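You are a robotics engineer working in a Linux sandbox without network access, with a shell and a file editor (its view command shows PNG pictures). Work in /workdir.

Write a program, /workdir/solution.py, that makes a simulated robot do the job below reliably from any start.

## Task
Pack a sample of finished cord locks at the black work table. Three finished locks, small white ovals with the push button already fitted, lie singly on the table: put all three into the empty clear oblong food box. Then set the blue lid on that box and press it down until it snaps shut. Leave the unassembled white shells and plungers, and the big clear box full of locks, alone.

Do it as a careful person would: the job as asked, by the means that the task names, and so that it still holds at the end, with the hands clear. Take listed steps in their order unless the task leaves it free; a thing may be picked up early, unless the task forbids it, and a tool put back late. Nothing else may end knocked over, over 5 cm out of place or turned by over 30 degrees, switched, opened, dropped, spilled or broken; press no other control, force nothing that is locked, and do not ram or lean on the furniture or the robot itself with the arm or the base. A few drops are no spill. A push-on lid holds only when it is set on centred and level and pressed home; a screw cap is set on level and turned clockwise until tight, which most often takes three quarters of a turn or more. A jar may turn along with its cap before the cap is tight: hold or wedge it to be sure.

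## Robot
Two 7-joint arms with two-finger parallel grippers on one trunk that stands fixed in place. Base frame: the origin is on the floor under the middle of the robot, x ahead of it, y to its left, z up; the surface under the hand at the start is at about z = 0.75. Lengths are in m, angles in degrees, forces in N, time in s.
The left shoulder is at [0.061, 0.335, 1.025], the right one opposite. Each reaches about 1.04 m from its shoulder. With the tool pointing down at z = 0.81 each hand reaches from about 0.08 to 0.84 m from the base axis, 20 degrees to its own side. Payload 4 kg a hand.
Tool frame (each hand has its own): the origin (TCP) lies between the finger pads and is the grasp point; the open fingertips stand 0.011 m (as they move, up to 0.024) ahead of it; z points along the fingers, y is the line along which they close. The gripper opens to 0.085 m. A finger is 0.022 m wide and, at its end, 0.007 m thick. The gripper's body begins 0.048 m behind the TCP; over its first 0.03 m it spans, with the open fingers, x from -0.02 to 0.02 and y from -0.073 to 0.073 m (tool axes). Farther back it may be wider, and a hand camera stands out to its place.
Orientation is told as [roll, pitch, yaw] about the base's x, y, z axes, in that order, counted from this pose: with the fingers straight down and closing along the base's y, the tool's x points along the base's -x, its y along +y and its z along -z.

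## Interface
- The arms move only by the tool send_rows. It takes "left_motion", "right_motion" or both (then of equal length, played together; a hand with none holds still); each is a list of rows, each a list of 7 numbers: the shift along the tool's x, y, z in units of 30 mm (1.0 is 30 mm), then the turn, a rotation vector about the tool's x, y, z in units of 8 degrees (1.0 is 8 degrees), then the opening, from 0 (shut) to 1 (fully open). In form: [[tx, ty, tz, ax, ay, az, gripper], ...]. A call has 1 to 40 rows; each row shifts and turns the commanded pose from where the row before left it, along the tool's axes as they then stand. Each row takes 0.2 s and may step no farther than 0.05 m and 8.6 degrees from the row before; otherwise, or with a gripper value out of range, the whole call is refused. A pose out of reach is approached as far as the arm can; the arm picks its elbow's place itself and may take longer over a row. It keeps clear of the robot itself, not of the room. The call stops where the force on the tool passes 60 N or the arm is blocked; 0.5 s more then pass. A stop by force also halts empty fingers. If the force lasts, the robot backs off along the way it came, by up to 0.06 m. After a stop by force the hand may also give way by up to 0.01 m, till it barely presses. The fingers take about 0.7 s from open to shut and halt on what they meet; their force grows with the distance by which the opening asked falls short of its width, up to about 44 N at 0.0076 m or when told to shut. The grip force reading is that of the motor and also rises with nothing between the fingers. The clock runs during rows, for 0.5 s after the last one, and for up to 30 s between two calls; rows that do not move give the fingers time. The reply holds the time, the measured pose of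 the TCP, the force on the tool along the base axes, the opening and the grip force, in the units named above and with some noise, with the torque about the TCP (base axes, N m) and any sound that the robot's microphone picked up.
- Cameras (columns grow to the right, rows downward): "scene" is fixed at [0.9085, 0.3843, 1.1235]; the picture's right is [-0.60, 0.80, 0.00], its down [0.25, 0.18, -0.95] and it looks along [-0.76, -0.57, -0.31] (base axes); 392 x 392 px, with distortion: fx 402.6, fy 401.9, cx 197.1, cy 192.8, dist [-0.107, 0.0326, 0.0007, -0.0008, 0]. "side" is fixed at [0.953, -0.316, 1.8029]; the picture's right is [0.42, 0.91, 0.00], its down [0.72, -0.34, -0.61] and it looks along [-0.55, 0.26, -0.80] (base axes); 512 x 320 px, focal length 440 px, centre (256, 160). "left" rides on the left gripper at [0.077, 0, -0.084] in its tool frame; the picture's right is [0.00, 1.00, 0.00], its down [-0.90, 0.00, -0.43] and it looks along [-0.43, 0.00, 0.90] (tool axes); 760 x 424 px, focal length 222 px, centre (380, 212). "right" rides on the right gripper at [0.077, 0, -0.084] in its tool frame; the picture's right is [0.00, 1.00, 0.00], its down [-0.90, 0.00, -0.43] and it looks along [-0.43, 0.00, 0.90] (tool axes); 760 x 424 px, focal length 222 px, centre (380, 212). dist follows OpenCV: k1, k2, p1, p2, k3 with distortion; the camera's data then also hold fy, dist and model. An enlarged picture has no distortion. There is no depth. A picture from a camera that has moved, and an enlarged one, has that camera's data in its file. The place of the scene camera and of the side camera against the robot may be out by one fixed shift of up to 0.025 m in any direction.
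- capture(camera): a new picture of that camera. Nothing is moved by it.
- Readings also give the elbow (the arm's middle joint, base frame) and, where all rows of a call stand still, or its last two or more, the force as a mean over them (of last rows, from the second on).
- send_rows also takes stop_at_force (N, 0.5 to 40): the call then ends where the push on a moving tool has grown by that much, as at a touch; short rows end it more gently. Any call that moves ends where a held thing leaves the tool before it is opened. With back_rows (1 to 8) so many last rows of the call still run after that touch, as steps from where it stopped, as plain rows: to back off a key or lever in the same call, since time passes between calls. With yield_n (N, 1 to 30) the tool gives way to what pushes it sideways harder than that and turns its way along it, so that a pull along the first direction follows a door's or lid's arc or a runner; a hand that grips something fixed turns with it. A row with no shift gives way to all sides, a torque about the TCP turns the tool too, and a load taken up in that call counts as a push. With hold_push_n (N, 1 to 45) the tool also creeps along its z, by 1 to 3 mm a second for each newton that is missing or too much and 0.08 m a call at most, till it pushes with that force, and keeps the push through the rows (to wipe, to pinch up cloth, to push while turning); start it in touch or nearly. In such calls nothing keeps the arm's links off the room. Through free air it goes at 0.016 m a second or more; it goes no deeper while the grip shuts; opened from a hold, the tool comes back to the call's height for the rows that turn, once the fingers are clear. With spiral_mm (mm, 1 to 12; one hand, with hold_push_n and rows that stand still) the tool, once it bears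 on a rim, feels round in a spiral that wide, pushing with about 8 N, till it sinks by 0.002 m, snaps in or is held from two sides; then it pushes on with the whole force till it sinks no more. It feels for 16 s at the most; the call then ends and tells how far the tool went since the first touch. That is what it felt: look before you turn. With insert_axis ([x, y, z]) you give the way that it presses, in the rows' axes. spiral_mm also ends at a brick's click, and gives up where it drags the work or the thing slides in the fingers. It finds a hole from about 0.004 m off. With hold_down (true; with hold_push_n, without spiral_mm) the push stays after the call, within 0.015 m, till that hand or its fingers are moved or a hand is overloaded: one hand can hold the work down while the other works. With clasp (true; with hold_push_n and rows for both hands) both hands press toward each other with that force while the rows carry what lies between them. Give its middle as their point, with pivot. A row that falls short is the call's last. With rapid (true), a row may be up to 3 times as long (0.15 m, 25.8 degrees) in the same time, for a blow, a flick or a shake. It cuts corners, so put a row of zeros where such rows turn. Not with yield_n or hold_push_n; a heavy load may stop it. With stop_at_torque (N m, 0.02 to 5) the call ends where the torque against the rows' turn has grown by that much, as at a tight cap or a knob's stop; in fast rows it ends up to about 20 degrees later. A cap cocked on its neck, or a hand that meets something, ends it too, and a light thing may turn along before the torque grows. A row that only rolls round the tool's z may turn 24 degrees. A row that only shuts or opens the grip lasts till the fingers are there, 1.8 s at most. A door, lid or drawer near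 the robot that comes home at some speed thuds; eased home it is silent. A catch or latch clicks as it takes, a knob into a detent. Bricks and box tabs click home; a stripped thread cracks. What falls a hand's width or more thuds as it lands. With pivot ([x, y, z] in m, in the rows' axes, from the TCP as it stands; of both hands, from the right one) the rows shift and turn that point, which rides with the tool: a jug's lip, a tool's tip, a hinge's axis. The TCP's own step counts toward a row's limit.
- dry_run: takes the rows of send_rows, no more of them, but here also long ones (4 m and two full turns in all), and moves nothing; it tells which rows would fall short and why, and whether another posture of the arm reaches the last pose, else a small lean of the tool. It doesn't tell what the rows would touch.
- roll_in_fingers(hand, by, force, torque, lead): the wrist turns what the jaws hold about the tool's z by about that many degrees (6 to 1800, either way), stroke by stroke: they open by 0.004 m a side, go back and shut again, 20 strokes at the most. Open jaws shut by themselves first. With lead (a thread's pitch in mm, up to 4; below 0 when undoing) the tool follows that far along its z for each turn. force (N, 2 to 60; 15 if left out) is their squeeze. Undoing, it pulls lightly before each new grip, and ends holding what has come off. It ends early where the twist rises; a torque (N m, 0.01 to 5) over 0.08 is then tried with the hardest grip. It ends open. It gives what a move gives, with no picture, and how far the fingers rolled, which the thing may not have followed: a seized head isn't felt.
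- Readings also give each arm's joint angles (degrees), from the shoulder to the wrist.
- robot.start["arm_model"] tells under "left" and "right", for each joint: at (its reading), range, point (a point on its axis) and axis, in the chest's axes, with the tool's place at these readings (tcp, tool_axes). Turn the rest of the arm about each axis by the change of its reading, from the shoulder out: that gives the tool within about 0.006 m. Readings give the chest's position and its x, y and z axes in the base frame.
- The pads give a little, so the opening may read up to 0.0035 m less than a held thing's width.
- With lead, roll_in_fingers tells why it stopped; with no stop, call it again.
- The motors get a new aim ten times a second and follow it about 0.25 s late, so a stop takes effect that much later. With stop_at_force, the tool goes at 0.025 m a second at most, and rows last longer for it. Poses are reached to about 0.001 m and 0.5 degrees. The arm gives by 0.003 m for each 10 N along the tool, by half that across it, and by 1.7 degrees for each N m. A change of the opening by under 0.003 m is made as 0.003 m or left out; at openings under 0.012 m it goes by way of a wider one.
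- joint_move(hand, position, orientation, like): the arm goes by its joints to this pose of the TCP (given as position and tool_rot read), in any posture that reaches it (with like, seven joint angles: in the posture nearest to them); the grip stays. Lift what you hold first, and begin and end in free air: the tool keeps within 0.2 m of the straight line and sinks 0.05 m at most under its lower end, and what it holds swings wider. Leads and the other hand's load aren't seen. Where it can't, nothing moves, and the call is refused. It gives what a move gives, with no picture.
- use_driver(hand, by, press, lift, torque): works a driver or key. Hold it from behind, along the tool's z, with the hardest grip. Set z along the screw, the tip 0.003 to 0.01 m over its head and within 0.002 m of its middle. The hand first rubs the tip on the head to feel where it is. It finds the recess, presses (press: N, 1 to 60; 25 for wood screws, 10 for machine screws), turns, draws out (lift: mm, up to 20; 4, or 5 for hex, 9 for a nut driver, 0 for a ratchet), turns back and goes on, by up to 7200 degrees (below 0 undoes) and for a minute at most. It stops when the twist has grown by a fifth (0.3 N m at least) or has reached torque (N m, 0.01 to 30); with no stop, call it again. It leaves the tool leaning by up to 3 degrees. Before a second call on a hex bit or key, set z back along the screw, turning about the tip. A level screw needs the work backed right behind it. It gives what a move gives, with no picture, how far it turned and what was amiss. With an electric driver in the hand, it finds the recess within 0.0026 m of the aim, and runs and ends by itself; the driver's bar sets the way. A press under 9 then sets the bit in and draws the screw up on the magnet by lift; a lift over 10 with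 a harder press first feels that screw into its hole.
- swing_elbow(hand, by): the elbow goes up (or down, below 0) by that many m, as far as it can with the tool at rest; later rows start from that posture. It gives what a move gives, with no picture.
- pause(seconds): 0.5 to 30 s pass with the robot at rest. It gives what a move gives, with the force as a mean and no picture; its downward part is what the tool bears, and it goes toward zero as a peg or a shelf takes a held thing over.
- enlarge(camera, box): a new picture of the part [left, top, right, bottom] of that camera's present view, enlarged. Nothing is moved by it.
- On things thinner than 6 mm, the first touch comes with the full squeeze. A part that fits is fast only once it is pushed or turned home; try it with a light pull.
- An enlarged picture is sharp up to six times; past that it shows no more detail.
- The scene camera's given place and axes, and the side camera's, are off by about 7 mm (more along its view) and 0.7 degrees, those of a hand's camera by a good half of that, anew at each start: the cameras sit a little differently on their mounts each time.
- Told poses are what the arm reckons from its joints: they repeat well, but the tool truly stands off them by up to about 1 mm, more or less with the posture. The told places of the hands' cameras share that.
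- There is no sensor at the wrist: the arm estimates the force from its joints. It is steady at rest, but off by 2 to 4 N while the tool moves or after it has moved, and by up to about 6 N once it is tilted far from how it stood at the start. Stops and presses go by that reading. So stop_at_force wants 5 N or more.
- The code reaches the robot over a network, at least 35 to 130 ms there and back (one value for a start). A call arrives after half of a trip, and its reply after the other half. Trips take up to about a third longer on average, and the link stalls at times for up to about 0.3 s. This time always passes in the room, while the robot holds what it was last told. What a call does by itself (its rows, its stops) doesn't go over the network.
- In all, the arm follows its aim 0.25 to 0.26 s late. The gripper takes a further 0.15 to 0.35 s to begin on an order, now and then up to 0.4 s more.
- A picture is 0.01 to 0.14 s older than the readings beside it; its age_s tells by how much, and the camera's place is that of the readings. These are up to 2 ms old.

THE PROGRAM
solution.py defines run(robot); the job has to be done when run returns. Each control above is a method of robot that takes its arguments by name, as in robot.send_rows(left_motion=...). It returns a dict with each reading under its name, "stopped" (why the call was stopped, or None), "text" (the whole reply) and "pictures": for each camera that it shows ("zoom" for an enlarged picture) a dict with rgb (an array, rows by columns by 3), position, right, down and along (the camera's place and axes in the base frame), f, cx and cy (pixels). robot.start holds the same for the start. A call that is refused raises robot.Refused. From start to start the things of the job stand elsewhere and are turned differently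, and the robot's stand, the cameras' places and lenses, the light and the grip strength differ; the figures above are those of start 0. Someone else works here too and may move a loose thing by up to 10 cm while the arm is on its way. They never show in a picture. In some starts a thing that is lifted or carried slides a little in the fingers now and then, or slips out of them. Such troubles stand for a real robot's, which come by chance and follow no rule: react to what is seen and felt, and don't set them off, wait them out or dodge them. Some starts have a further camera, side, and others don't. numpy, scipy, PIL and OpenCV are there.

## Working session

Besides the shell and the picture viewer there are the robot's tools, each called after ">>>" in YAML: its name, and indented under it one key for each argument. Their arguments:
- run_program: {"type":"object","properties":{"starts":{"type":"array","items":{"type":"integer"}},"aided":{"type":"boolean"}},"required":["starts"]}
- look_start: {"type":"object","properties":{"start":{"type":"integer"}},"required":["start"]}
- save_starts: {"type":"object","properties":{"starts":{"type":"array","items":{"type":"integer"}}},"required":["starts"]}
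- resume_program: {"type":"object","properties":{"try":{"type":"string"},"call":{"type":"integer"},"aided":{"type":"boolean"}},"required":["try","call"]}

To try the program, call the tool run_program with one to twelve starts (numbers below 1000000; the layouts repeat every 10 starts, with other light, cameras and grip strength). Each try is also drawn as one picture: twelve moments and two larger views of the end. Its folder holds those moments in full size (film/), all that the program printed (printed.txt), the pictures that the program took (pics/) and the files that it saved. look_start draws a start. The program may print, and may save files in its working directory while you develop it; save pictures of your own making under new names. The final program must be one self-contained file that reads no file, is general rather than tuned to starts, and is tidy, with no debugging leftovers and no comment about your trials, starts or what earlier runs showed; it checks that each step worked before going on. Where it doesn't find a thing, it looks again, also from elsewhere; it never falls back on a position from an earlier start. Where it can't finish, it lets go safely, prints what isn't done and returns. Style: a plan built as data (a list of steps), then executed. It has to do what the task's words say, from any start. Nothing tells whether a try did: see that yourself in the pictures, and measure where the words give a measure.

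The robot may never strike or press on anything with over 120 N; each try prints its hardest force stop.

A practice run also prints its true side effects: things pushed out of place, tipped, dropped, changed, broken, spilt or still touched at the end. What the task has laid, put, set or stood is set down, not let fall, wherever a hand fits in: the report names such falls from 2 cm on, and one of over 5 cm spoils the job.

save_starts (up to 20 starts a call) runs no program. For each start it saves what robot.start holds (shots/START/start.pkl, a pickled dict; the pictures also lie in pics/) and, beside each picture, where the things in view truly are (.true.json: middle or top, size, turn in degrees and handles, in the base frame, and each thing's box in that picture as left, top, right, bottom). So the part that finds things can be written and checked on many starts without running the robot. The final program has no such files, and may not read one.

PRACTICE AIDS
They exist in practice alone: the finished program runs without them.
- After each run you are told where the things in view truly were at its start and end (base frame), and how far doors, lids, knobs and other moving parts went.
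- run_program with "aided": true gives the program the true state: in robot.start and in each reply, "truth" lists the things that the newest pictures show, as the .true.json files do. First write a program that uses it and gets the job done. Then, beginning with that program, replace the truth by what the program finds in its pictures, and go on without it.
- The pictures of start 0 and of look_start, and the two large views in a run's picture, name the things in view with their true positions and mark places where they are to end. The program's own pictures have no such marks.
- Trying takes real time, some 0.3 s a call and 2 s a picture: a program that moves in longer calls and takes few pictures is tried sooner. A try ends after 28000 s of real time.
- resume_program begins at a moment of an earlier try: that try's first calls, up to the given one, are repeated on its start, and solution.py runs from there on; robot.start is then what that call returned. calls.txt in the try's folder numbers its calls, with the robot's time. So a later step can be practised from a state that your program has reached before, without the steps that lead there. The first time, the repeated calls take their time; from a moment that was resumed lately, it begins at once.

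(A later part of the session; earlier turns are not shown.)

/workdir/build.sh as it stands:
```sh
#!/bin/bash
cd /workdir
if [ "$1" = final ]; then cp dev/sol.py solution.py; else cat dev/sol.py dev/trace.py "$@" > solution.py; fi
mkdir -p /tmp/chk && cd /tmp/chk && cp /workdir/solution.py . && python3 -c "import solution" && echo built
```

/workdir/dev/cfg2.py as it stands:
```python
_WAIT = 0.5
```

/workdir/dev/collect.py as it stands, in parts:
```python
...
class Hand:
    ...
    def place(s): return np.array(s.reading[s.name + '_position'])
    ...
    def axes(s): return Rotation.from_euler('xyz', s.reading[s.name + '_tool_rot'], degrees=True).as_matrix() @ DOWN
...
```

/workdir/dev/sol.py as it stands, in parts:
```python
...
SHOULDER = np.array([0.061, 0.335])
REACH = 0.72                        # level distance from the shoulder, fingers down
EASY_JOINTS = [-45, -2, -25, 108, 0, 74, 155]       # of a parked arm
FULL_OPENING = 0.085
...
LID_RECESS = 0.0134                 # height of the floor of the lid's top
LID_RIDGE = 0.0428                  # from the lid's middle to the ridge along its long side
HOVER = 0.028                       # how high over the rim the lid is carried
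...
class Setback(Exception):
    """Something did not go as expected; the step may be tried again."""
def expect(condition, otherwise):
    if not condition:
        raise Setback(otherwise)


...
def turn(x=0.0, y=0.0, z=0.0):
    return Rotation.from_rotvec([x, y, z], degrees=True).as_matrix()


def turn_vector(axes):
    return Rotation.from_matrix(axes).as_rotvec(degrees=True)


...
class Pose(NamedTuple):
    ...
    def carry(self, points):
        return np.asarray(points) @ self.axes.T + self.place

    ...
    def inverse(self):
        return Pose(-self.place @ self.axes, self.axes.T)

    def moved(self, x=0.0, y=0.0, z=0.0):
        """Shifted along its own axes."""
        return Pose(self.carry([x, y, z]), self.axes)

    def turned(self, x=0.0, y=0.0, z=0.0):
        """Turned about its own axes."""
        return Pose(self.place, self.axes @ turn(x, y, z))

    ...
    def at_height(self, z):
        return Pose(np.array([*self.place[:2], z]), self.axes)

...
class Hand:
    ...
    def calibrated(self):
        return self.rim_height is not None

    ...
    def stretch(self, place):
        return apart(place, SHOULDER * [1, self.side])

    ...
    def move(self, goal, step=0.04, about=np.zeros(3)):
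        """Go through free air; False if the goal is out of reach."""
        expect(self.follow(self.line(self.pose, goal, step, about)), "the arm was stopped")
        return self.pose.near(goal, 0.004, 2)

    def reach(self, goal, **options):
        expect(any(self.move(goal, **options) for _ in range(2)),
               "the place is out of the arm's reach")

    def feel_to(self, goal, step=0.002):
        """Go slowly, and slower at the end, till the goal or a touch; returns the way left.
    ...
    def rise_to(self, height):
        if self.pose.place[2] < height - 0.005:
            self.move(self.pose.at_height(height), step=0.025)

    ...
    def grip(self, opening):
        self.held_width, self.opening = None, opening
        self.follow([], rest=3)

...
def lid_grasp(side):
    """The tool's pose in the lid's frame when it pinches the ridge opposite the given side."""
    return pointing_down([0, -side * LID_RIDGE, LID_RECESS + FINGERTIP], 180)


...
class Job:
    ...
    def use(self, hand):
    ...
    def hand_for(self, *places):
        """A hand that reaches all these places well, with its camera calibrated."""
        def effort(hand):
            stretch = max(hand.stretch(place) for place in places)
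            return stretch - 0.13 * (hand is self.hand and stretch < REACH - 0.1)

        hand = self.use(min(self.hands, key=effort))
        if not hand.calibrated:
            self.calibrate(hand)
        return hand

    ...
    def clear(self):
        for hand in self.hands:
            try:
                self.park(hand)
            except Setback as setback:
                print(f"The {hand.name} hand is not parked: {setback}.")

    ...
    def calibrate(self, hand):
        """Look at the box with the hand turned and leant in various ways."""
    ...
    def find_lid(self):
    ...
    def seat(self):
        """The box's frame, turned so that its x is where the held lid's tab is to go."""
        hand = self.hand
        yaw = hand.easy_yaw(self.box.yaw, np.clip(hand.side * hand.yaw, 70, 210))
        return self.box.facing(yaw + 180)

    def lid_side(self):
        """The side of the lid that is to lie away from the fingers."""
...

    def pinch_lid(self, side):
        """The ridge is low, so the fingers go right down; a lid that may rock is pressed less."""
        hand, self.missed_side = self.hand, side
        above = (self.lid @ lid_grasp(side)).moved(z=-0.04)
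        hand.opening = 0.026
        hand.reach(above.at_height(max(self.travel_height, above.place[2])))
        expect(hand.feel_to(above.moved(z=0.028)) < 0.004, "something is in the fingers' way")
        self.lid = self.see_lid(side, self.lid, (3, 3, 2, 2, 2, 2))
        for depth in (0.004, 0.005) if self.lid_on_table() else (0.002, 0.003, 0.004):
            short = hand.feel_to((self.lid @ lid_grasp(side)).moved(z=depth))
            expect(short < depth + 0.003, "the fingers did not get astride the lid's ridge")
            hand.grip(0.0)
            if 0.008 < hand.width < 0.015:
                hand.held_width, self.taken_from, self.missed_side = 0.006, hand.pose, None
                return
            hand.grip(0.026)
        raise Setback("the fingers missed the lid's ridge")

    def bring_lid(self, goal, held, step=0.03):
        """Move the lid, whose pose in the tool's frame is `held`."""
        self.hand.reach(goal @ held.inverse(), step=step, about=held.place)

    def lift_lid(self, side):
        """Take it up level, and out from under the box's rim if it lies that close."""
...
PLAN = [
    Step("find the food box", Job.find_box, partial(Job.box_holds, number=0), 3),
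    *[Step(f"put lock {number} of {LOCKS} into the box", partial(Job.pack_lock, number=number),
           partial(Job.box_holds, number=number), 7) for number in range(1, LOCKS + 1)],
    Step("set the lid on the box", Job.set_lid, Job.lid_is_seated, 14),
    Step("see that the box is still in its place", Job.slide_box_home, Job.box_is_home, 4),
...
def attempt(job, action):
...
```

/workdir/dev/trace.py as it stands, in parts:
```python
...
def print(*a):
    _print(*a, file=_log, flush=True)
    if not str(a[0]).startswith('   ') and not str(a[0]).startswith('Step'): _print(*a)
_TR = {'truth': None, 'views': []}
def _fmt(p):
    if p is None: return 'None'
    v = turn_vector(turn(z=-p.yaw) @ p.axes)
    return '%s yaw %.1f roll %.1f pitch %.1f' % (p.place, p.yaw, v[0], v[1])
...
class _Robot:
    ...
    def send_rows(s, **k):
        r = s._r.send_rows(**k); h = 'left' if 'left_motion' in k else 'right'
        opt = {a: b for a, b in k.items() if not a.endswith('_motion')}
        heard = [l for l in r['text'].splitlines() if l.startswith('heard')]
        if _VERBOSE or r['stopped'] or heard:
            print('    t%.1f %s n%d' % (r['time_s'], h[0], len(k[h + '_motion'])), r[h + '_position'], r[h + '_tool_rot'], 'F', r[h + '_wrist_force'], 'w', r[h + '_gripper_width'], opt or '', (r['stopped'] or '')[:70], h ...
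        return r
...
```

>>> resume_program:
  try: "runs/049_start115"
  call: 120
  aided: true

```text
start 115: the program ran to its end; ended at 229 s after 5 calls; force stops 0; side effects: none; picture: runs/053_start115/film.png
truly, at the start (base frame, m): finished cord lock middle [0.63, 0.08, 0.754], turned 90.0 degrees; lidded box middle [0.485, -0.029, 0.78], turned 170.0 degrees; finished cord lock middle [0.49, -0.18, 0.754], turned 90.0 degrees; finished cord lock middle [0.41, -0.16, 0.754], turned 90.0 degrees; lid middle [0.51, 0.171, 0.763], turned 90.0 degrees; cord lock button middle [0.497, -0.18, 0.754], slid to -0.0 (shut 0.0, open 0.004); cord lock button middle [0.417, -0.16, 0.754], slid to -0.0 (shut 0.0, open 0.004); cord lock button middle [0.637, 0.08, 0.754], slid to -0.0 (shut 0.0, open 0.004); bench scale tare button middle [0.634, -0.135, 0.769], slid to -0.0 (shut 0.0, open 0.002); parts scoop middle [0.698, -0.212, 0.771], turned -180.0 degrees; spring stock bag middle [0.672, -0.395, 0.761]; bench scale middle [0.72, -0.08, 0.759], turned -90.0 degrees; work lamp middle [0.88, 0.061, 0.978], turned 0.0 degrees; shell stock bag middle [0.669, -0.501, 0.766]; clear cup middle [0.805, -0.415, 0.785], turned 90.0 degrees
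truly, at the end (base frame, m): finished cord lock middle [0.499, -0.055, 0.758], turned 170.0 degrees; lidded box middle [0.483, -0.038, 0.78], turned 169.0 degrees; finished cord lock middle [0.461, -0.046, 0.758], turned -11.0 degrees; finished cord lock middle [0.504, -0.025, 0.758], turned -10.0 degrees; cord lock button middle [0.46, -0.053, 0.758], slid to -0.0 (shut 0.0, open 0.004); cord lock button middle [0.5, -0.048, 0.758], slid to -0.0 (shut 0.0, open 0.004); cord lock button middle [0.503, -0.032, 0.758], slid to -0.0 (shut 0.0, open 0.004); bench scale tare button middle [0.634, -0.135, 0.769], slid to -0.0 (shut 0.0, open 0.002); lid middle [0.427, -0.265, 0.763], turned 144.0 degrees; bench scale middle [0.72, -0.08, 0.759], turned -90.0 degrees; parts scoop middle [0.698, -0.212, 0.771], turned -180.0 degrees; spring stock bag middle [0.672, -0.395, 0.761]
truly, parts that move: cord lock button slides from 0 (shut) to 4 (open) mm: -0 at the start, -0 to -0 on the way, -0 at the end; bench scale tare button slides from 0 (shut) to 2 (open) mm: -0 at the start, -0 to -0 on the way, -0 at the end
0.0
it slipped out of the fingers None
```

```bash
cd /workdir && cat > solution.py <<'EOF'
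def run(robot):
    print(robot.start["left_gripper_width"], robot.start["left_grip_force"])
    for i in range(10):
        r = robot.send_rows(left_motion=[[0] * 7] * 5)
        print(r["time_s"], r["left_gripper_width"], r["left_grip_force"], r["stopped"])
        if r["left_gripper_width"] < 0.005: break
EOF
```

```text
(no output)
```

>>> resume_program:
  try: "runs/049_start115"
  call: 96

```text
start 115: the program ran to its end; ended at 194 s after 1 calls; force stops 0; side effects: none; picture: runs/054_start115/film.png
truly, at the start (base frame, m): finished cord lock middle [0.63, 0.08, 0.754], turned 90.0 degrees; lidded box middle [0.485, -0.029, 0.78], turned 170.0 degrees; finished cord lock middle [0.49, -0.18, 0.754], turned 90.0 degrees; finished cord lock middle [0.41, -0.16, 0.754], turned 90.0 degrees; lid middle [0.51, 0.171, 0.763], turned 90.0 degrees; cord lock button middle [0.497, -0.18, 0.754], slid to -0.0 (shut 0.0, open 0.004); cord lock button middle [0.417, -0.16, 0.754], slid to -0.0 (shut 0.0, open 0.004); cord lock button middle [0.637, 0.08, 0.754], slid to -0.0 (shut 0.0, open 0.004); bench scale tare button middle [0.634, -0.135, 0.769], slid to -0.0 (shut 0.0, open 0.002); parts scoop middle [0.698, -0.212, 0.771], turned -180.0 degrees; spring stock bag middle [0.672, -0.395, 0.761]; bench scale middle [0.72, -0.08, 0.759], turned -90.0 degrees; work lamp middle [0.88, 0.061, 0.978], turned 0.0 degrees; shell stock bag middle [0.669, -0.501, 0.766]; clear cup middle [0.805, -0.415, 0.785], turned 90.0 degrees
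truly, at the end (base frame, m): finished cord lock middle [0.501, -0.052, 0.758], turned 170.0 degrees; lidded box middle [0.485, -0.034, 0.78], turned 170.0 degrees; finished cord lock middle [0.464, -0.043, 0.758], turned -11.0 degrees; finished cord lock middle [0.506, -0.022, 0.758], turned -9.0 degrees; lid middle [0.449, -0.015, 0.816], turned 171.0 degrees; cord lock button middle [0.462, -0.049, 0.758], slid to -0.0 (shut 0.0, open 0.004); cord lock button middle [0.505, -0.029, 0.758], slid to -0.0 (shut 0.0, open 0.004); bench scale tare button middle [0.634, -0.135, 0.769], slid to -0.0 (shut 0.0, open 0.002); bench scale middle [0.72, -0.08, 0.759], turned -90.0 degrees; parts scoop middle [0.698, -0.212, 0.771], turned -180.0 degrees; spring stock bag middle [0.672, -0.395, 0.761]; purple cord bag middle [0.876, -0.267, 0.785]; long lilac cord middle [0.874, -0.267, 0.778]; long lilac cord middle [0.876, -0.264, 0.782]; long lilac cord middle [0.874, -0.267, 0.773]; long lilac cord middle [0.876, -0.265, 0.776]
truly, parts that move: cord lock button slides from 0 (shut) to 4 (open) mm: -0 at the start, -0 to -0 on the way, -0 at the end; bench scale tare button slides from 0 (shut) to 2 (open) mm: -0 at the start, -0 to -0 on the way, -0 at the end
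0.0 29.5
194.3 0.0 29.1 None
```

>>> resume_program:
  try: "runs/049_start115"
  call: 100

```text
start 115: the program ran to its end; ended at 197 s after 1 calls; force stops 0; side effects: none; picture: runs/055_start115/film.png
truly, at the start (base frame, m): finished cord lock middle [0.63, 0.08, 0.754], turned 90.0 degrees; lidded box middle [0.485, -0.029, 0.78], turned 170.0 degrees; finished cord lock middle [0.49, -0.18, 0.754], turned 90.0 degrees; finished cord lock middle [0.41, -0.16, 0.754], turned 90.0 degrees; lid middle [0.51, 0.171, 0.763], turned 90.0 degrees; cord lock button middle [0.497, -0.18, 0.754], slid to -0.0 (shut 0.0, open 0.004); cord lock button middle [0.417, -0.16, 0.754], slid to -0.0 (shut 0.0, open 0.004); cord lock button middle [0.637, 0.08, 0.754], slid to -0.0 (shut 0.0, open 0.004); bench scale tare button middle [0.634, -0.135, 0.769], slid to -0.0 (shut 0.0, open 0.002); parts scoop middle [0.698, -0.212, 0.771], turned -180.0 degrees; spring stock bag middle [0.672, -0.395, 0.761]; bench scale middle [0.72, -0.08, 0.759], turned -90.0 degrees; work lamp middle [0.88, 0.061, 0.978], turned 0.0 degrees; shell stock bag middle [0.669, -0.501, 0.766]; clear cup middle [0.805, -0.415, 0.785], turned 90.0 degrees
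truly, at the end (base frame, m): finished cord lock middle [0.501, -0.052, 0.758], turned 170.0 degrees; lidded box middle [0.485, -0.034, 0.78], turned 170.0 degrees; finished cord lock middle [0.464, -0.043, 0.758], turned -11.0 degrees; finished cord lock middle [0.506, -0.022, 0.758], turned -9.0 degrees; lid middle [0.449, -0.015, 0.816], turned 171.0 degrees; cord lock button middle [0.505, -0.029, 0.758], slid to -0.0 (shut 0.0, open 0.004); cord lock button middle [0.462, -0.049, 0.758], slid to -0.0 (shut 0.0, open 0.004); bench scale tare button middle [0.634, -0.135, 0.769], slid to -0.0 (shut 0.0, open 0.002); bench scale middle [0.72, -0.08, 0.759], turned -90.0 degrees; parts scoop middle [0.698, -0.212, 0.771], turned -180.0 degrees; spring stock bag middle [0.672, -0.395, 0.761]; purple cord bag middle [0.876, -0.267, 0.785]; long lilac cord middle [0.874, -0.267, 0.778]; long lilac cord middle [0.876, -0.264, 0.782]; long lilac cord middle [0.874, -0.267, 0.773]; long lilac cord middle [0.876, -0.265, 0.776]
truly, parts that move: cord lock button slides from 0 (shut) to 4 (open) mm: -0 at the start, -0 to -0 on the way, -0 at the end; bench scale tare button slides from 0 (shut) to 2 (open) mm: -0 at the start, -0 to -0 on the way, -0 at the end
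0.0 29.5
197.3 0.0 29.6 None
```

```bash
cd /workdir && cat > dev/x8.py <<'EOF'

def _lean(job, dx, dy):
    job.find_lid()
    hand, side = job.hand, job.lid_side()
    job.pinch_lid(side); job.lift_lid(side)
    held = lid_grasp(side).inverse()
    way = np.array([dx, dy, 0.0]); b = job.box
    loc = way @ b.axes
    off = np.array([0.105 * np.sign(loc[0]), 0, 0]) if abs(loc[0]) > abs(loc[1]) else np.array([0, 0.066 * np.sign(loc[1]), 0])
    goal = Pose(b.carry(off), job.seat().axes)
    job.bring_lid(goal.moved(z=HOVER), held); job.bring_lid(goal.moved(z=0.004), held)
    hand.grip(0.026); job.lid = goal; hand.rise_to(job.travel_height + 0.02)
    return True
def run(robot):
    job = Job(_Robot(robot))
    try:
        attempt(job, PLAN[0].act); attempt(job, PLAN[0].worked)
        for h in job.hands:
            if not h.calibrated: job.calibrate(job.use(h))
        for d in _WAYS:
            any(attempt(job, lambda j: _lean(j, *d)) for _ in range(4))
            attempt(job, Job.lid_is_seated); print('LEAN', d, _fmt(job.lid))
            for n in range(5):
                attempt(job, Job.set_lid)
                if attempt(job, Job.lid_is_seated): print('  seated', n + 1, job.hand.name); break
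            else: print('  FAILED'); break
    finally: _pk.dump(_TR['views'], open('views.pkl', 'wb'))
    job.clear()
EOF
echo "_WAYS = [(0,-1),(0,1),(-1,0),(1,0)]" > dev/cfg2.py; ./build.sh dev/cfg2.py dev/x8.py
```

```text
built
```

>>> run_program:
  starts: [5,1,3,6,9]
  aided: true

```text
start 5: the program ran to its end; ended at 353 s after 195 calls; force stops 0; side effects: none; picture: runs/056_start5/film.png
truly, at the start (base frame, m): finished cord lock middle [0.63, 0.08, 0.754], turned 90.0 degrees; lidded box middle [0.485, -0.029, 0.78], turned 170.0 degrees; finished cord lock middle [0.49, -0.18, 0.754], turned 90.0 degrees; finished cord lock middle [0.41, -0.16, 0.754], turned 90.0 degrees; cord lock button middle [0.497, -0.18, 0.754], slid to -0.0 (shut 0.0, open 0.004); cord lock button middle [0.417, -0.16, 0.754], slid to -0.0 (shut 0.0, open 0.004); bench scale tare button middle [0.634, -0.135, 0.769], slid to -0.0 (shut 0.0, open 0.002); parts scoop middle [0.698, -0.212, 0.771], turned -180.0 degrees; lid middle [0.51, 0.171, 0.763], turned 90.0 degrees; spring stock bag middle [0.672, -0.395, 0.761]; bench scale middle [0.72, -0.08, 0.759], turned -90.0 degrees; shell stock bag middle [0.669, -0.501, 0.766]; cord lock button middle [0.637, 0.08, 0.754], slid to -0.0 (shut 0.0, open 0.004); clear cup middle [0.805, -0.415, 0.785], turned 90.0 degrees
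truly, at the end (base frame, m): finished cord lock middle [0.63, 0.08, 0.754], turned 90.0 degrees; lidded box middle [0.453, -0.032, 0.78], turned 169.0 degrees; finished cord lock middle [0.49, -0.18, 0.754], turned 90.0 degrees; finished cord lock middle [0.41, -0.16, 0.754], turned 90.0 degrees; cord lock button middle [0.417, -0.16, 0.754], slid to -0.0 (shut 0.0, open 0.004); cord lock button middle [0.497, -0.18, 0.754], slid to -0.0 (shut 0.0, open 0.004); spring stock bag middle [0.672, -0.395, 0.761]; shell stock bag middle [0.669, -0.501, 0.766]
truly, parts that move: cord lock button slides from 0 (shut) to 4 (open) mm: -0 at the start, -0 to -0 on the way, -0 at the end; bench scale tare button slides from 0 (shut) to 2 (open) mm: -0 at the start, -0 to -0 on the way, -0 at the end
LEAN (0, -1) [ 0.4682 -0.0848  0.7848] yaw -14.6 roll 45.8 pitch 0.3
  seated 1 right
LEAN (0, 1) [0.4937 0.0284 0.7886] yaw -10.7 roll -52.5 pitch 0.1
  seated 1 left
LEAN (-1, 0) [ 0.3324 -0.0096  0.7671] yaw -1.9 roll 1.5 pitch -36.3
  seated 1 left
LEAN (1, 0) [ 0.5679 -0.0453  0.7976] yaw -10.1 roll 0.3 pitch 13.8
  seated 1 right

start 1: the program ran to its end; ended at 367 s after 214 calls; force stops 0; side effects: none; picture: runs/056_start1/film.png
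truly, at the start (base frame, m): finished cord lock middle [0.58, 0.08, 0.754], turned 90.0 degrees; lidded box middle [0.461, -0.016, 0.78], turned -81.0 degrees; finished cord lock middle [0.44, -0.18, 0.754], turned 90.0 degrees; finished cord lock middle [0.36, -0.16, 0.754], turned 90.0 degrees; lid middle [0.46, 0.171, 0.763], turned 90.0 degrees; cord lock button middle [0.447, -0.18, 0.754], slid to -0.0 (shut 0.0, open 0.004); bench scale tare button middle [0.584, -0.135, 0.769], slid to -0.0 (shut 0.0, open 0.002); cord lock button middle [0.367, -0.16, 0.754], slid to -0.0 (shut 0.0, open 0.004); parts scoop middle [0.648, -0.212, 0.771], turned -180.0 degrees; spring stock bag middle [0.622, -0.395, 0.761]; cord lock button middle [0.587, 0.08, 0.754], slid to -0.0 (shut 0.0, open 0.004); bench scale middle [0.67, -0.08, 0.759], turned -90.0 degrees; shell stock bag middle [0.619, -0.501, 0.766]; clear cup middle [0.755, -0.415, 0.785], turned 90.0 degrees; work lamp middle [0.83, 0.061, 0.978], turned 0.0 degrees; purple cord bag middle [0.826, -0.267, 0.785]
truly, at the end (base frame, m): finished cord lock middle [0.58, 0.08, 0.754], turned 90.0 degrees; lidded box middle [0.466, 0.013, 0.78], turned -82.0 degrees; finished cord lock middle [0.44, -0.18, 0.754], turned 90.0 degrees; finished cord lock middle [0.36, -0.16, 0.754], turned 90.0 degrees; cord lock button middle [0.367, -0.16, 0.754], slid to -0.0 (shut 0.0, open 0.004); cord lock button middle [0.447, -0.18, 0.754], slid to -0.0 (shut 0.0, open 0.004); spring stock bag middle [0.622, -0.395, 0.761]; shell stock bag middle [0.619, -0.501, 0.766]
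truly, parts that move: cord lock button slides from 0 (shut) to 4 (open) mm: -0 at the start, -0 to -0 on the way, -0 at the end; bench scale tare button slides from 0 (shut) to 2 (open) mm: -0 at the start, -0 to -0 on the way, -0 at the end; work lamp switch slides from 0 (shut) to 2 (open) mm: -0 at the start, -0 to -0 on the way, -0 at the end
LEAN (0, -1) [ 0.4748 -0.1153  0.7925] yaw -82.7 roll -0.8 pitch 22.7
  seated 1 right
LEAN (0, 1) [0.4361 0.1005 0.786 ] yaw -81.8 roll 0.4 pitch -25.4
  Setback: the fingers missed the lid's ridge.
  seated 2 left
LEAN (-1, 0) [ 0.4    -0.0145  0.7835] yaw -79.7 roll 42.1 pitch -0.1
  seated 1 left
LEAN (1, 0) [0.5294 0.0073 0.795 ] yaw -81.5 roll -31.2 pitch 1.9
  seated 1 left

start 3: the program ran to its end; ended at 503 s after 292 calls; force stops 0; side effects: none; picture: runs/056_start3/film.png
truly, at the start (base frame, m): finished cord lock middle [0.63, 0.08, 0.754], turned 90.0 degrees; lidded box middle [0.541, -0.047, 0.78], turned -95.0 degrees; finished cord lock middle [0.49, -0.18, 0.754], turned 90.0 degrees; finished cord lock middle [0.41, -0.16, 0.754], turned 90.0 degrees; lid middle [0.51, 0.17, 0.763], turned 90.0 degrees; cord lock button middle [0.637, 0.08, 0.754], slid to -0.0 (shut 0.0, open 0.004); cord lock button middle [0.417, -0.16, 0.754], slid to -0.0 (shut 0.0, open 0.004); cord lock button middle [0.497, -0.18, 0.754], slid to -0.0 (shut 0.0, open 0.004); bench scale tare button middle [0.634, -0.135, 0.769], slid to -0.0 (shut 0.0, open 0.002)
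truly, at the end (base frame, m): finished cord lock middle [0.63, 0.08, 0.754], turned 90.0 degrees; lidded box middle [0.568, -0.023, 0.78], turned -96.0 degrees; finished cord lock middle [0.497, -0.177, 0.754], turned 99.0 degrees; finished cord lock middle [0.41, -0.16, 0.754], turned 90.0 degrees; cord lock button middle [0.417, -0.16, 0.754], slid to -0.0 (shut 0.0, open 0.004); cord lock button middle [0.504, -0.175, 0.754], slid to -0.0 (shut 0.0, open 0.004); spring stock bag middle [0.672, -0.395, 0.761]
truly, parts that move: cord lock button slides from 0 (shut) to 4 (open) mm: -0 at the start, -0 to -0 on the way, -0 at the end; bench scale tare button slides from 0 (shut) to 2 (open) mm: -0 at the start, -0 to -0 on the way, -0 at the end; work lamp switch slides from 0 (shut) to 2 (open) mm: -0 at the start, -0 to -0 on the way, -0 at the end
LEAN (0, -1) [ 0.5307 -0.1451  0.7918] yaw -96.7 roll -0.7 pitch 23.0
  Setback: the fingers missed the lid's ridge.
  Setback: the fingers missed the lid's ridge.
  Setback: the fingers missed the lid's ridge.
  seated 4 right
LEAN (0, 1) [0.5644 0.0743 0.7871] yaw -97.0 roll 0.3 pitch -25.4
  seated 1 left
LEAN (-1, 0) [ 0.4864 -0.023   0.783 ] yaw -94.8 roll 41.8 pitch 0.0
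  seated 1 left
LEAN (1, 0) [ 0.6168 -0.0329  0.7946] yaw -96.0 roll -33.5 pitch 0.3
  Setback: the place is out of the arm's reach.
  Setback: the place is out of the arm's reach.
  Setback: the place is out of the arm's reach.
  Setback: the place is out of the arm's reach.
  Setback: the place is out of the arm's reach.
  FAILED

start 6: the program ran to its end; ended at 395 s after 204 calls; force stops 0; side effects: none; picture: runs/056_start6/film.png
truly, at the start (base frame, m): finished cord lock middle [0.63, 0.08, 0.754], turned 90.0 degrees; lidded box middle [0.446, -0.041, 0.78], turned -46.0 degrees; finished cord lock middle [0.49, -0.18, 0.754], turned 90.0 degrees; finished cord lock middle [0.41, -0.16, 0.754], turned 90.0 degrees; cord lock button middle [0.497, -0.18, 0.754], slid to -0.0 (shut 0.0, open 0.004); cord lock button middle [0.417, -0.16, 0.754], slid to -0.0 (shut 0.0, open 0.004); bench scale tare button middle [0.634, -0.135, 0.769], slid to -0.0 (shut 0.0, open 0.002); lid middle [0.51, 0.171, 0.763], turned 90.0 degrees; parts scoop middle [0.698, -0.212, 0.771], turned -180.0 degrees; spring stock bag middle [0.672, -0.395, 0.761]; cord lock button middle [0.637, 0.08, 0.754], slid to -0.0 (shut 0.0, open 0.004); bench scale middle [0.72, -0.08, 0.759], turned -90.0 degrees; shell stock bag middle [0.669, -0.501, 0.766]
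truly, at the end (base frame, m): finished cord lock middle [0.63, 0.08, 0.754], turned 90.0 degrees; lidded box middle [0.446, -0.017, 0.78], turned -45.0 degrees; finished cord lock middle [0.5, -0.17, 0.754], turned 99.0 degrees; finished cord lock middle [0.41, -0.16, 0.754], turned 90.0 degrees; cord lock button middle [0.417, -0.16, 0.754], slid to -0.0 (shut 0.0, open 0.004); cord lock button middle [0.507, -0.168, 0.754], slid to -0.0 (shut 0.0, open 0.004); lid middle [0.394, -0.072, 0.789], turned 136.0 degrees; spring stock bag middle [0.672, -0.395, 0.761]
truly, parts that move: cord lock button slides from 0 (shut) to 4 (open) mm: -0 at the start, -0 to -0 on the way, -0 at the end; bench scale tare button slides from 0 (shut) to 2 (open) mm: -0 at the start, -0 to -0 on the way, -0 at the end; work lamp switch slides from 0 (shut) to 2 (open) mm: -0 at the start, -0 to -0 on the way, -0 at the end
LEAN (0, -1) [ 0.5157 -0.1156  0.7908] yaw -47.9 roll -0.8 pitch 22.0
  Setback: the fingers missed the lid's ridge.
  seated 2 right
LEAN (0, 1) [0.3686 0.0513 0.7864] yaw -44.9 roll -0.1 pitch -25.6
  seated 1 right
LEAN (-1, 0) [ 0.3969 -0.0681  0.7821] yaw -43.9 roll 42.0 pitch 0.0
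  Setback: the place is out of the arm's reach.
  Setback: the place is out of the arm's reach.
  Setback: the place is out of the arm's reach.
  Setback: the place is out of the arm's reach.
  Setback: the place is out of the arm's reach.
  FAILED

start 9: the program ran to its end; ended at 251 s after 143 calls; force stops 0; side effects: none; picture: runs/056_start9/film.png
truly, at the start (base frame, m): finished cord lock middle [0.58, 0.13, 0.754], turned 90.0 degrees; lidded box middle [0.334, 0.009, 0.78], turned 25.0 degrees; finished cord lock middle [0.44, -0.13, 0.754], turned 90.0 degrees; finished cord lock middle [0.36, -0.11, 0.754], turned 90.0 degrees; lid middle [0.46, 0.221, 0.763], turned 90.0 degrees; cord lock button middle [0.447, -0.13, 0.754], slid to -0.0 (shut 0.0, open 0.004); cord lock button middle [0.367, -0.11, 0.754], slid to -0.0 (shut 0.0, open 0.004); bench scale tare button middle [0.584, -0.085, 0.769], slid to -0.0 (shut 0.0, open 0.002); cord lock button middle [0.587, 0.13, 0.754], slid to -0.0 (shut 0.0, open 0.004); parts scoop middle [0.648, -0.162, 0.771], turned -180.0 degrees; spring stock bag middle [0.622, -0.345, 0.761]; bench scale middle [0.67, -0.03, 0.759], turned -90.0 degrees
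truly, at the end (base frame, m): finished cord lock middle [0.58, 0.13, 0.754], turned 90.0 degrees; lidded box middle [0.329, 0.003, 0.78], turned 26.0 degrees; finished cord lock middle [0.44, -0.13, 0.754], turned 90.0 degrees; finished cord lock middle [0.36, -0.11, 0.754], turned 90.0 degrees; shell stock bag middle [0.619, -0.451, 0.766]; spring stock bag middle [0.622, -0.345, 0.761]; scorched reject shell middle [0.565, -0.62, 0.754], turned 125.0 degrees; cord lock button middle [0.367, -0.11, 0.754], slid to -0.0 (shut 0.0, open 0.004); cord lock button middle [0.447, -0.13, 0.754], slid to -0.0 (shut 0.0, open 0.004); lid middle [0.301, 0.07, 0.79], turned -156.0 degrees; plastic tub middle [0.655, -0.55, 0.793], turned 90.0 degrees
truly, parts that move: cord lock button slides from 0 (shut) to 4 (open) mm: -0 at the start, -0 to -0 on the way, -0 at the end; bench scale tare button slides from 0 (shut) to 2 (open) mm: -0 at the start, -0 to -0 on the way, -0 at the end; work lamp switch slides from 0 (shut) to 2 (open) mm: -0 at the start, -0 to -0 on the way, -0 at the end
LEAN (0, -1) [ 0.3576 -0.0413  0.7849] yaw -154.4 roll -46.4 pitch 0.1
  seated 1 right
LEAN (0, 1) [0.3034 0.0652 0.7828] yaw 23.6 roll -43.2 pitch -0.4
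  Setback: the place is out of the arm's reach.
  Setback: the place is out of the arm's reach.
  Setback: the place is out of the arm's reach.
  Setback: the place is out of the arm's reach.
  Setback: the place is out of the arm's reach.
  FAILED
```

```bash
cd /workdir && for s in 3 6 9; do grep -B3 -m1 "Setback: the place is out" runs/056_start$s/trace.txt | sed -E 's/F \[[^]]*\] w [0-9.]+ +//' | cut -c1-250; done
```

```text
   lid [ 0.6168 -0.0328  0.7945] yaw -96.0 roll -33.5 pitch 0.4 [('lidded b', [0.568, -0.023, 0.78], -96.0, 0), ('lid', [0.622, -0.034, 0.803], 84.0, 34)]
    t426.0 r n27 [0.6022, -0.0475, 0.9] [13.8, -18.7, 135.6] J [23, 73, 18, 10, -29, 118, -66] ['6 at its end (1 is at the shoulder); short by 0.002 m and 4.0 degrees)']
    t426.8 r n10 [0.6018, -0.0468, 0.8998] [13.8, -18.8, 134.8] J [23, 73, 10, 11, -22, 117, -67] ['6 at its end (1 is at the shoulder); short by 0.004 m and 6.0 degrees)']
  Setback: the place is out of the arm's reach.
   lid [ 0.397  -0.0682  0.7821] yaw -43.8 roll 42.0 pitch 0.0 [('lidded b', [0.446, -0.017, 0.78], -45.0, 0), ('lid', [0.394, -0.072, 0.789], 136.0, 43)]
    t294.7 r n27 [0.3851, -0.0869, 0.8751] [-38.0, 8.6, 147.2] J [-23, 55, -85, 145, -62, -54, 8] ['4 at its end (1 is at the shoulder); short by 0.003 m and 7.0 degrees)']
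    t295.5 r n4 [0.386, -0.0857, 0.8748] [-38.6, 6.5, 144.3] J [-23, 56, -85, 145, -61, -55, 4] ['4 at its end (1 is at the shoulder); short by 0.003 m and 4.0 degrees)']
  Setback: the place is out of the arm's reach.
   lid [0.3034 0.0637 0.7836] yaw 23.6 roll -43.2 pitch -0.2 [('lidded b', [0.329, 0.003, 0.78], 26.0, 0), ('lid', [0.301, 0.07, 0.79], -156.0, 44)]
    t166.7 l n27 [0.3117, 0.0732, 0.8839] [28.6, 19.5, 171.7] J [-21, 26, -63, 145, -34, -9, 15] ['4 at its end (1 is at the shoulder); short by 0.004 m and 7.0 degrees)']
    t168.1 l n8 [0.3116, 0.0727, 0.8836] [29.1, 19.2, 172.3] J [-23, 30, -68, 145, -50, -12, 31] ['4 at its end (1 is at the shoulder); short by 0.004 m and 6.0 degrees)']
  Setback: the place is out of the arm's reach.
```

```bash
cd /workdir && python3 - <<'EOF'
s=open('dev/sol.py').read()
def rep(a,b):
    global s
    assert s.count(a)==1,(s.count(a),a)
    s=s.replace(a,b)
rep("""REACH = 0.72                        # level distance from the shoulder, fingers down
""","""REACH = 0.72                        # level distance of the wrist from the shoulder
EASY_REACH = 0.45
""")
rep("""            stretch = max(hand.stretch(place) for place in places)
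            return stretch - 0.13 * (hand is self.hand and stretch < REACH - 0.1)
""","""            strain = max(abs(hand.stretch(place) - EASY_REACH) for place in places)
            return strain - 0.13 * (hand is self.hand and strain < 0.17)
""")
rep('''        """A hand that reaches all these places well, with its camera calibrated."""''',
    '''        """A hand whose wrist gets over all these places well, with its camera calibrated."""''')
rep('''    def pinch_lid(self, side):
        """The ridge is low, so the fingers go right down; a lid that may rock is pressed less."""
        hand, self.missed_side = self.hand, side
        above = (self.lid @ lid_grasp(side)).moved(z=-0.04)
        hand.opening = 0.026
        hand.reach(above.at_height(max(self.travel_height, above.place[2])))
        expect(hand.feel_to(above.moved(z=0.028)) < 0.004, "something is in the fingers' way")
''','''    def approach_ridge(self, side):
        """Get over the ridge, leaning like the lid or as nearly so as the arm can.

        Returns the grasp in the lid's frame.
        """
        inner_tip = Pose(np.array([0, -side * (LID_RIDGE - 0.01), LID_RECESS]))
        to_level = turn_vector(self.lid.axes.T @ turn(z=self.lid.yaw))
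        for share in (0, 0.2, 0.4, 0.6):
            grasp = inner_tip.turned(*(share * to_level)) @ inner_tip.inverse() @ lid_grasp(side)
            above = (self.lid @ grasp).moved(z=-0.04)
            if self.hand.move(above.at_height(max(self.travel_height, above.place[2]))):
                return grasp
        raise Setback("the lid is out of the arm's reach")

    def pinch_lid(self, side):
        """The ridge is low, so the fingers go right down; a lid that may rock is pressed less."""
        hand, self.missed_side = self.hand, side
        hand.opening = 0.026
        grasp = self.approach_ridge(side)
        short = hand.feel_to((self.lid @ grasp).moved(z=-0.012))
        expect(short < 0.004, "something is in the fingers' way")
''')
rep("short = hand.feel_to((self.lid @ lid_grasp(side)).moved(z=depth))","short = hand.feel_to((self.lid @ grasp).moved(z=depth))")
open('dev/sol.py','w').write(s)
EOF
echo "_WAYS = [(1,0),(-1,0),(0,1)]" > dev/cfg2.py; ./build.sh dev/cfg2.py dev/x8.py
```

```text
built
```

>>> run_program:
  starts: [3,2,6,9]
  aided: true

```text
start 3: the program ran to its end; ended at 284 s after 152 calls; force stops 0; side effects: none; picture: runs/057_start3/film.png
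truly, at the start (base frame, m): finished cord lock middle [0.63, 0.08, 0.754], turned 90.0 degrees; lidded box middle [0.541, -0.047, 0.78], turned -95.0 degrees; finished cord lock middle [0.49, -0.18, 0.754], turned 90.0 degrees; finished cord lock middle [0.41, -0.16, 0.754], turned 90.0 degrees; lid middle [0.51, 0.17, 0.763], turned 90.0 degrees; cord lock button middle [0.637, 0.08, 0.754], slid to -0.0 (shut 0.0, open 0.004); cord lock button middle [0.417, -0.16, 0.754], slid to -0.0 (shut 0.0, open 0.004); cord lock button middle [0.497, -0.18, 0.754], slid to -0.0 (shut 0.0, open 0.004); bench scale tare button middle [0.634, -0.135, 0.769], slid to -0.0 (shut 0.0, open 0.002)
truly, at the end (base frame, m): finished cord lock middle [0.63, 0.08, 0.754], turned 90.0 degrees; lidded box middle [0.55, -0.029, 0.78], turned -97.0 degrees; finished cord lock middle [0.49, -0.18, 0.754], turned 90.0 degrees; finished cord lock middle [0.41, -0.16, 0.754], turned 90.0 degrees; cord lock button middle [0.417, -0.16, 0.754], slid to -0.0 (shut 0.0, open 0.004); cord lock button middle [0.497, -0.18, 0.754], slid to -0.0 (shut 0.0, open 0.004); spring stock bag middle [0.672, -0.395, 0.761]
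truly, parts that move: cord lock button slides from 0 (shut) to 4 (open) mm: -0 at the start, -0 to -0 on the way, -0 at the end; bench scale tare button slides from 0 (shut) to 2 (open) mm: -0 at the start, -0 to -0 on the way, -0 at the end; work lamp switch slides from 0 (shut) to 2 (open) mm: -0 at the start, -0 to -0 on the way, -0 at the end
LEAN (1, 0) [ 0.6042 -0.0523  0.7917] yaw -95.5 roll -30.4 pitch -0.6
  seated 1 right
LEAN (-1, 0) [ 0.4807 -0.0364  0.7865] yaw -95.4 roll 49.3 pitch -0.0
  seated 1 right
LEAN (0, 1) [0.5537 0.074  0.7874] yaw -93.2 roll -1.3 pitch -25.0
  seated 1 left

start 2: the program ran to its end; ended at 400 s after 224 calls; force stops 0; side effects: none; picture: runs/057_start2/film.png
truly, at the start (base frame, m): finished cord lock middle [0.63, 0.13, 0.754], turned 90.0 degrees; lidded box middle [0.498, -0.001, 0.78], turned -92.0 degrees; finished cord lock middle [0.49, -0.13, 0.754], turned 90.0 degrees; finished cord lock middle [0.41, -0.11, 0.754], turned 90.0 degrees; cord lock button middle [0.417, -0.11, 0.754], slid to -0.0 (shut 0.0, open 0.004); cord lock button middle [0.497, -0.13, 0.754], slid to -0.0 (shut 0.0, open 0.004); lid middle [0.51, 0.22, 0.763], turned 90.0 degrees; bench scale tare button middle [0.634, -0.085, 0.769], slid to -0.0 (shut 0.0, open 0.002); parts scoop middle [0.698, -0.162, 0.771], turned 180.0 degrees; bench scale middle [0.72, -0.03, 0.759], turned -90.0 degrees; cord lock button middle [0.637, 0.13, 0.754], slid to -0.0 (shut 0.0, open 0.004); spring stock bag middle [0.672, -0.345, 0.761]
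truly, at the end (base frame, m): finished cord lock middle [0.63, 0.13, 0.754], turned 90.0 degrees; lidded box middle [0.505, 0.024, 0.78], turned -95.0 degrees; finished cord lock middle [0.49, -0.13, 0.754], turned 90.0 degrees; finished cord lock middle [0.41, -0.11, 0.754], turned 90.0 degrees; cord lock button middle [0.417, -0.11, 0.754], slid to -0.0 (shut 0.0, open 0.004); shell stock bag middle [0.669, -0.452, 0.766]; cord lock button middle [0.497, -0.13, 0.754], slid to -0.0 (shut 0.0, open 0.004)
truly, parts that move: cord lock button slides from 0 (shut) to 4 (open) mm: -0 at the start, -0 to -0 on the way, -0 at the end; bench scale tare button slides from 0 (shut) to 2 (open) mm: -0 at the start, -0 to -0 on the way, -0 at the end; work lamp switch slides from 0 (shut) to 2 (open) mm: -0 at the start, -0 to -0 on the way, -0 at the end
LEAN (1, 0) [ 0.5487 -0.0039  0.7864] yaw -92.9 roll -48.1 pitch 0.1
  Setback: the lid is not where it was.
  Setback: it slipped out of the fingers.
  seated 4 right
LEAN (-1, 0) [0.4236 0.0137 0.783 ] yaw -92.5 roll 43.9 pitch 0.0
  seated 1 right
LEAN (0, 1) [0.502  0.1263 0.7869] yaw -92.0 roll -0.3 pitch -25.4
  seated 1 left

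start 6: the program ran to its end; ended at 826 s after 452 calls; force stops 0; side effects: lidded box/cap on the floor; picture: runs/057_start6/film.png
truly, at the start (base frame, m): finished cord lock middle [0.63, 0.08, 0.754], turned 90.0 degrees; lidded box middle [0.446, -0.041, 0.78], turned -46.0 degrees; finished cord lock middle [0.49, -0.18, 0.754], turned 90.0 degrees; finished cord lock middle [0.41, -0.16, 0.754], turned 90.0 degrees; cord lock button middle [0.497, -0.18, 0.754], slid to -0.0 (shut 0.0, open 0.004); cord lock button middle [0.417, -0.16, 0.754], slid to -0.0 (shut 0.0, open 0.004); bench scale tare button middle [0.634, -0.135, 0.769], slid to -0.0 (shut 0.0, open 0.002); lid middle [0.51, 0.171, 0.763], turned 90.0 degrees; parts scoop middle [0.698, -0.212, 0.771], turned -180.0 degrees; spring stock bag middle [0.672, -0.395, 0.761]; cord lock button middle [0.637, 0.08, 0.754], slid to -0.0 (shut 0.0, open 0.004); bench scale middle [0.72, -0.08, 0.759], turned -90.0 degrees; shell stock bag middle [0.669, -0.501, 0.766]
truly, at the end (base frame, m): finished cord lock middle [0.63, 0.08, 0.754], turned 90.0 degrees; lidded box middle [0.429, -0.036, 0.78], turned -45.0 degrees; finished cord lock middle [0.49, -0.18, 0.754], turned 90.0 degrees; finished cord lock middle [0.418, -0.167, 0.754], turned 88.0 degrees; cord lock button middle [0.425, -0.167, 0.754], slid to -0.0 (shut 0.0, open 0.004); cord lock button middle [0.497, -0.18, 0.754], slid to -0.0 (shut 0.0, open 0.004); spring stock bag middle [0.672, -0.395, 0.761]
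truly, parts that move: cord lock button slides from 0 (shut) to 4 (open) mm: -0 at the start, -0 to -0 on the way, -0 at the end; bench scale tare button slides from 0 (shut) to 2 (open) mm: -0 at the start, -0 to -0 on the way, -0 at the end; work lamp switch slides from 0 (shut) to 2 (open) mm: -0 at the start, -0 to -0 on the way, -0 at the end
LEAN (1, 0) [ 0.4809 -0.0074  0.7864] yaw -46.0 roll -48.1 pitch -0.1
  seated 1 left
LEAN (-1, 0) [ 0.3859 -0.0853  0.785 ] yaw -47.2 roll 46.0 pitch -0.0
  seated 1 left
  Setback: the lid is nowhere to be seen.
LEAN (0, 1) [0.356  0.0287 0.8113] yaw -45.2 roll -0.0 pitch 0.0
  Setback: the lid is nowhere to be seen.
  Setback: the lid is nowhere to be seen.
  Setback: the lid is nowhere to be seen.
  Setback: the lid is nowhere to be seen.
  Setback: the lid is nowhere to be seen.
  Setback: the lid is nowhere to be seen.
  Setback: the lid is nowhere to be seen.
  Setback: the lid is nowhere to be seen.
  Setback: the lid is nowhere to be seen.
  Setback: the lid is nowhere to be seen.
  FAILED

start 9: the program ran to its end; ended at 804 s after 454 calls; force stops 0; side effects: lidded box/cap on the floor; picture: runs/057_start9/film.png
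truly, at the start (base frame, m): finished cord lock middle [0.58, 0.13, 0.754], turned 90.0 degrees; lidded box middle [0.334, 0.009, 0.78], turned 25.0 degrees; finished cord lock middle [0.44, -0.13, 0.754], turned 90.0 degrees; finished cord lock middle [0.36, -0.11, 0.754], turned 90.0 degrees; lid middle [0.46, 0.221, 0.763], turned 90.0 degrees; cord lock button middle [0.447, -0.13, 0.754], slid to -0.0 (shut 0.0, open 0.004); cord lock button middle [0.367, -0.11, 0.754], slid to -0.0 (shut 0.0, open 0.004); bench scale tare button middle [0.584, -0.085, 0.769], slid to -0.0 (shut 0.0, open 0.002); cord lock button middle [0.587, 0.13, 0.754], slid to -0.0 (shut 0.0, open 0.004); parts scoop middle [0.648, -0.162, 0.771], turned -180.0 degrees; spring stock bag middle [0.622, -0.345, 0.761]; bench scale middle [0.67, -0.03, 0.759], turned -90.0 degrees
truly, at the end (base frame, m): finished cord lock middle [0.58, 0.13, 0.754], turned 90.0 degrees; lidded box middle [0.342, -0.002, 0.78], turned 22.0 degrees; finished cord lock middle [0.44, -0.13, 0.754], turned 90.0 degrees; finished cord lock middle [0.36, -0.11, 0.754], turned 90.0 degrees; shell stock bag middle [0.619, -0.451, 0.766]; spring stock bag middle [0.622, -0.345, 0.761]; scorched reject shell middle [0.565, -0.62, 0.754], turned 125.0 degrees; cord lock button middle [0.367, -0.11, 0.754], slid to -0.0 (shut 0.0, open 0.004); cord lock button middle [0.447, -0.13, 0.754], slid to -0.0 (shut 0.0, open 0.004); plastic tub middle [0.655, -0.55, 0.793], turned 90.0 degrees
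truly, parts that move: cord lock button slides from 0 (shut) to 4 (open) mm: -0 at the start, -0 to -0 on the way, -0 at the end; bench scale tare button slides from 0 (shut) to 2 (open) mm: -0 at the start, -0 to -0 on the way, -0 at the end; work lamp switch slides from 0 (shut) to 2 (open) mm: -0 at the start, -0 to -0 on the way, -0 at the end
  Setback: it slipped out of the fingers.
  Setback: it slipped out of the fingers.
LEAN (1, 0) [0.4347 0.049  0.7867] yaw -153.5 roll -0.4 pitch -25.3
  Setback: it slipped out of the fingers.
  seated 2 left
  Setback: the lid is nowhere to be seen.
LEAN (-1, 0) [ 0.2347 -0.0382  0.8116] yaw -158.3 roll -0.0 pitch 0.0
  Setback: the lid is nowhere to be seen.
  Setback: the lid is nowhere to be seen.
  Setback: the lid is nowhere to be seen.
  Setback: the lid is nowhere to be seen.
  Setback: the lid is nowhere to be seen.
  Setback: the lid is nowhere to be seen.
  Setback: the lid is nowhere to be seen.
  Setback: the lid is nowhere to be seen.
  Setback: the lid is nowhere to be seen.
  Setback: the lid is nowhere to be seen.
  FAILED
```

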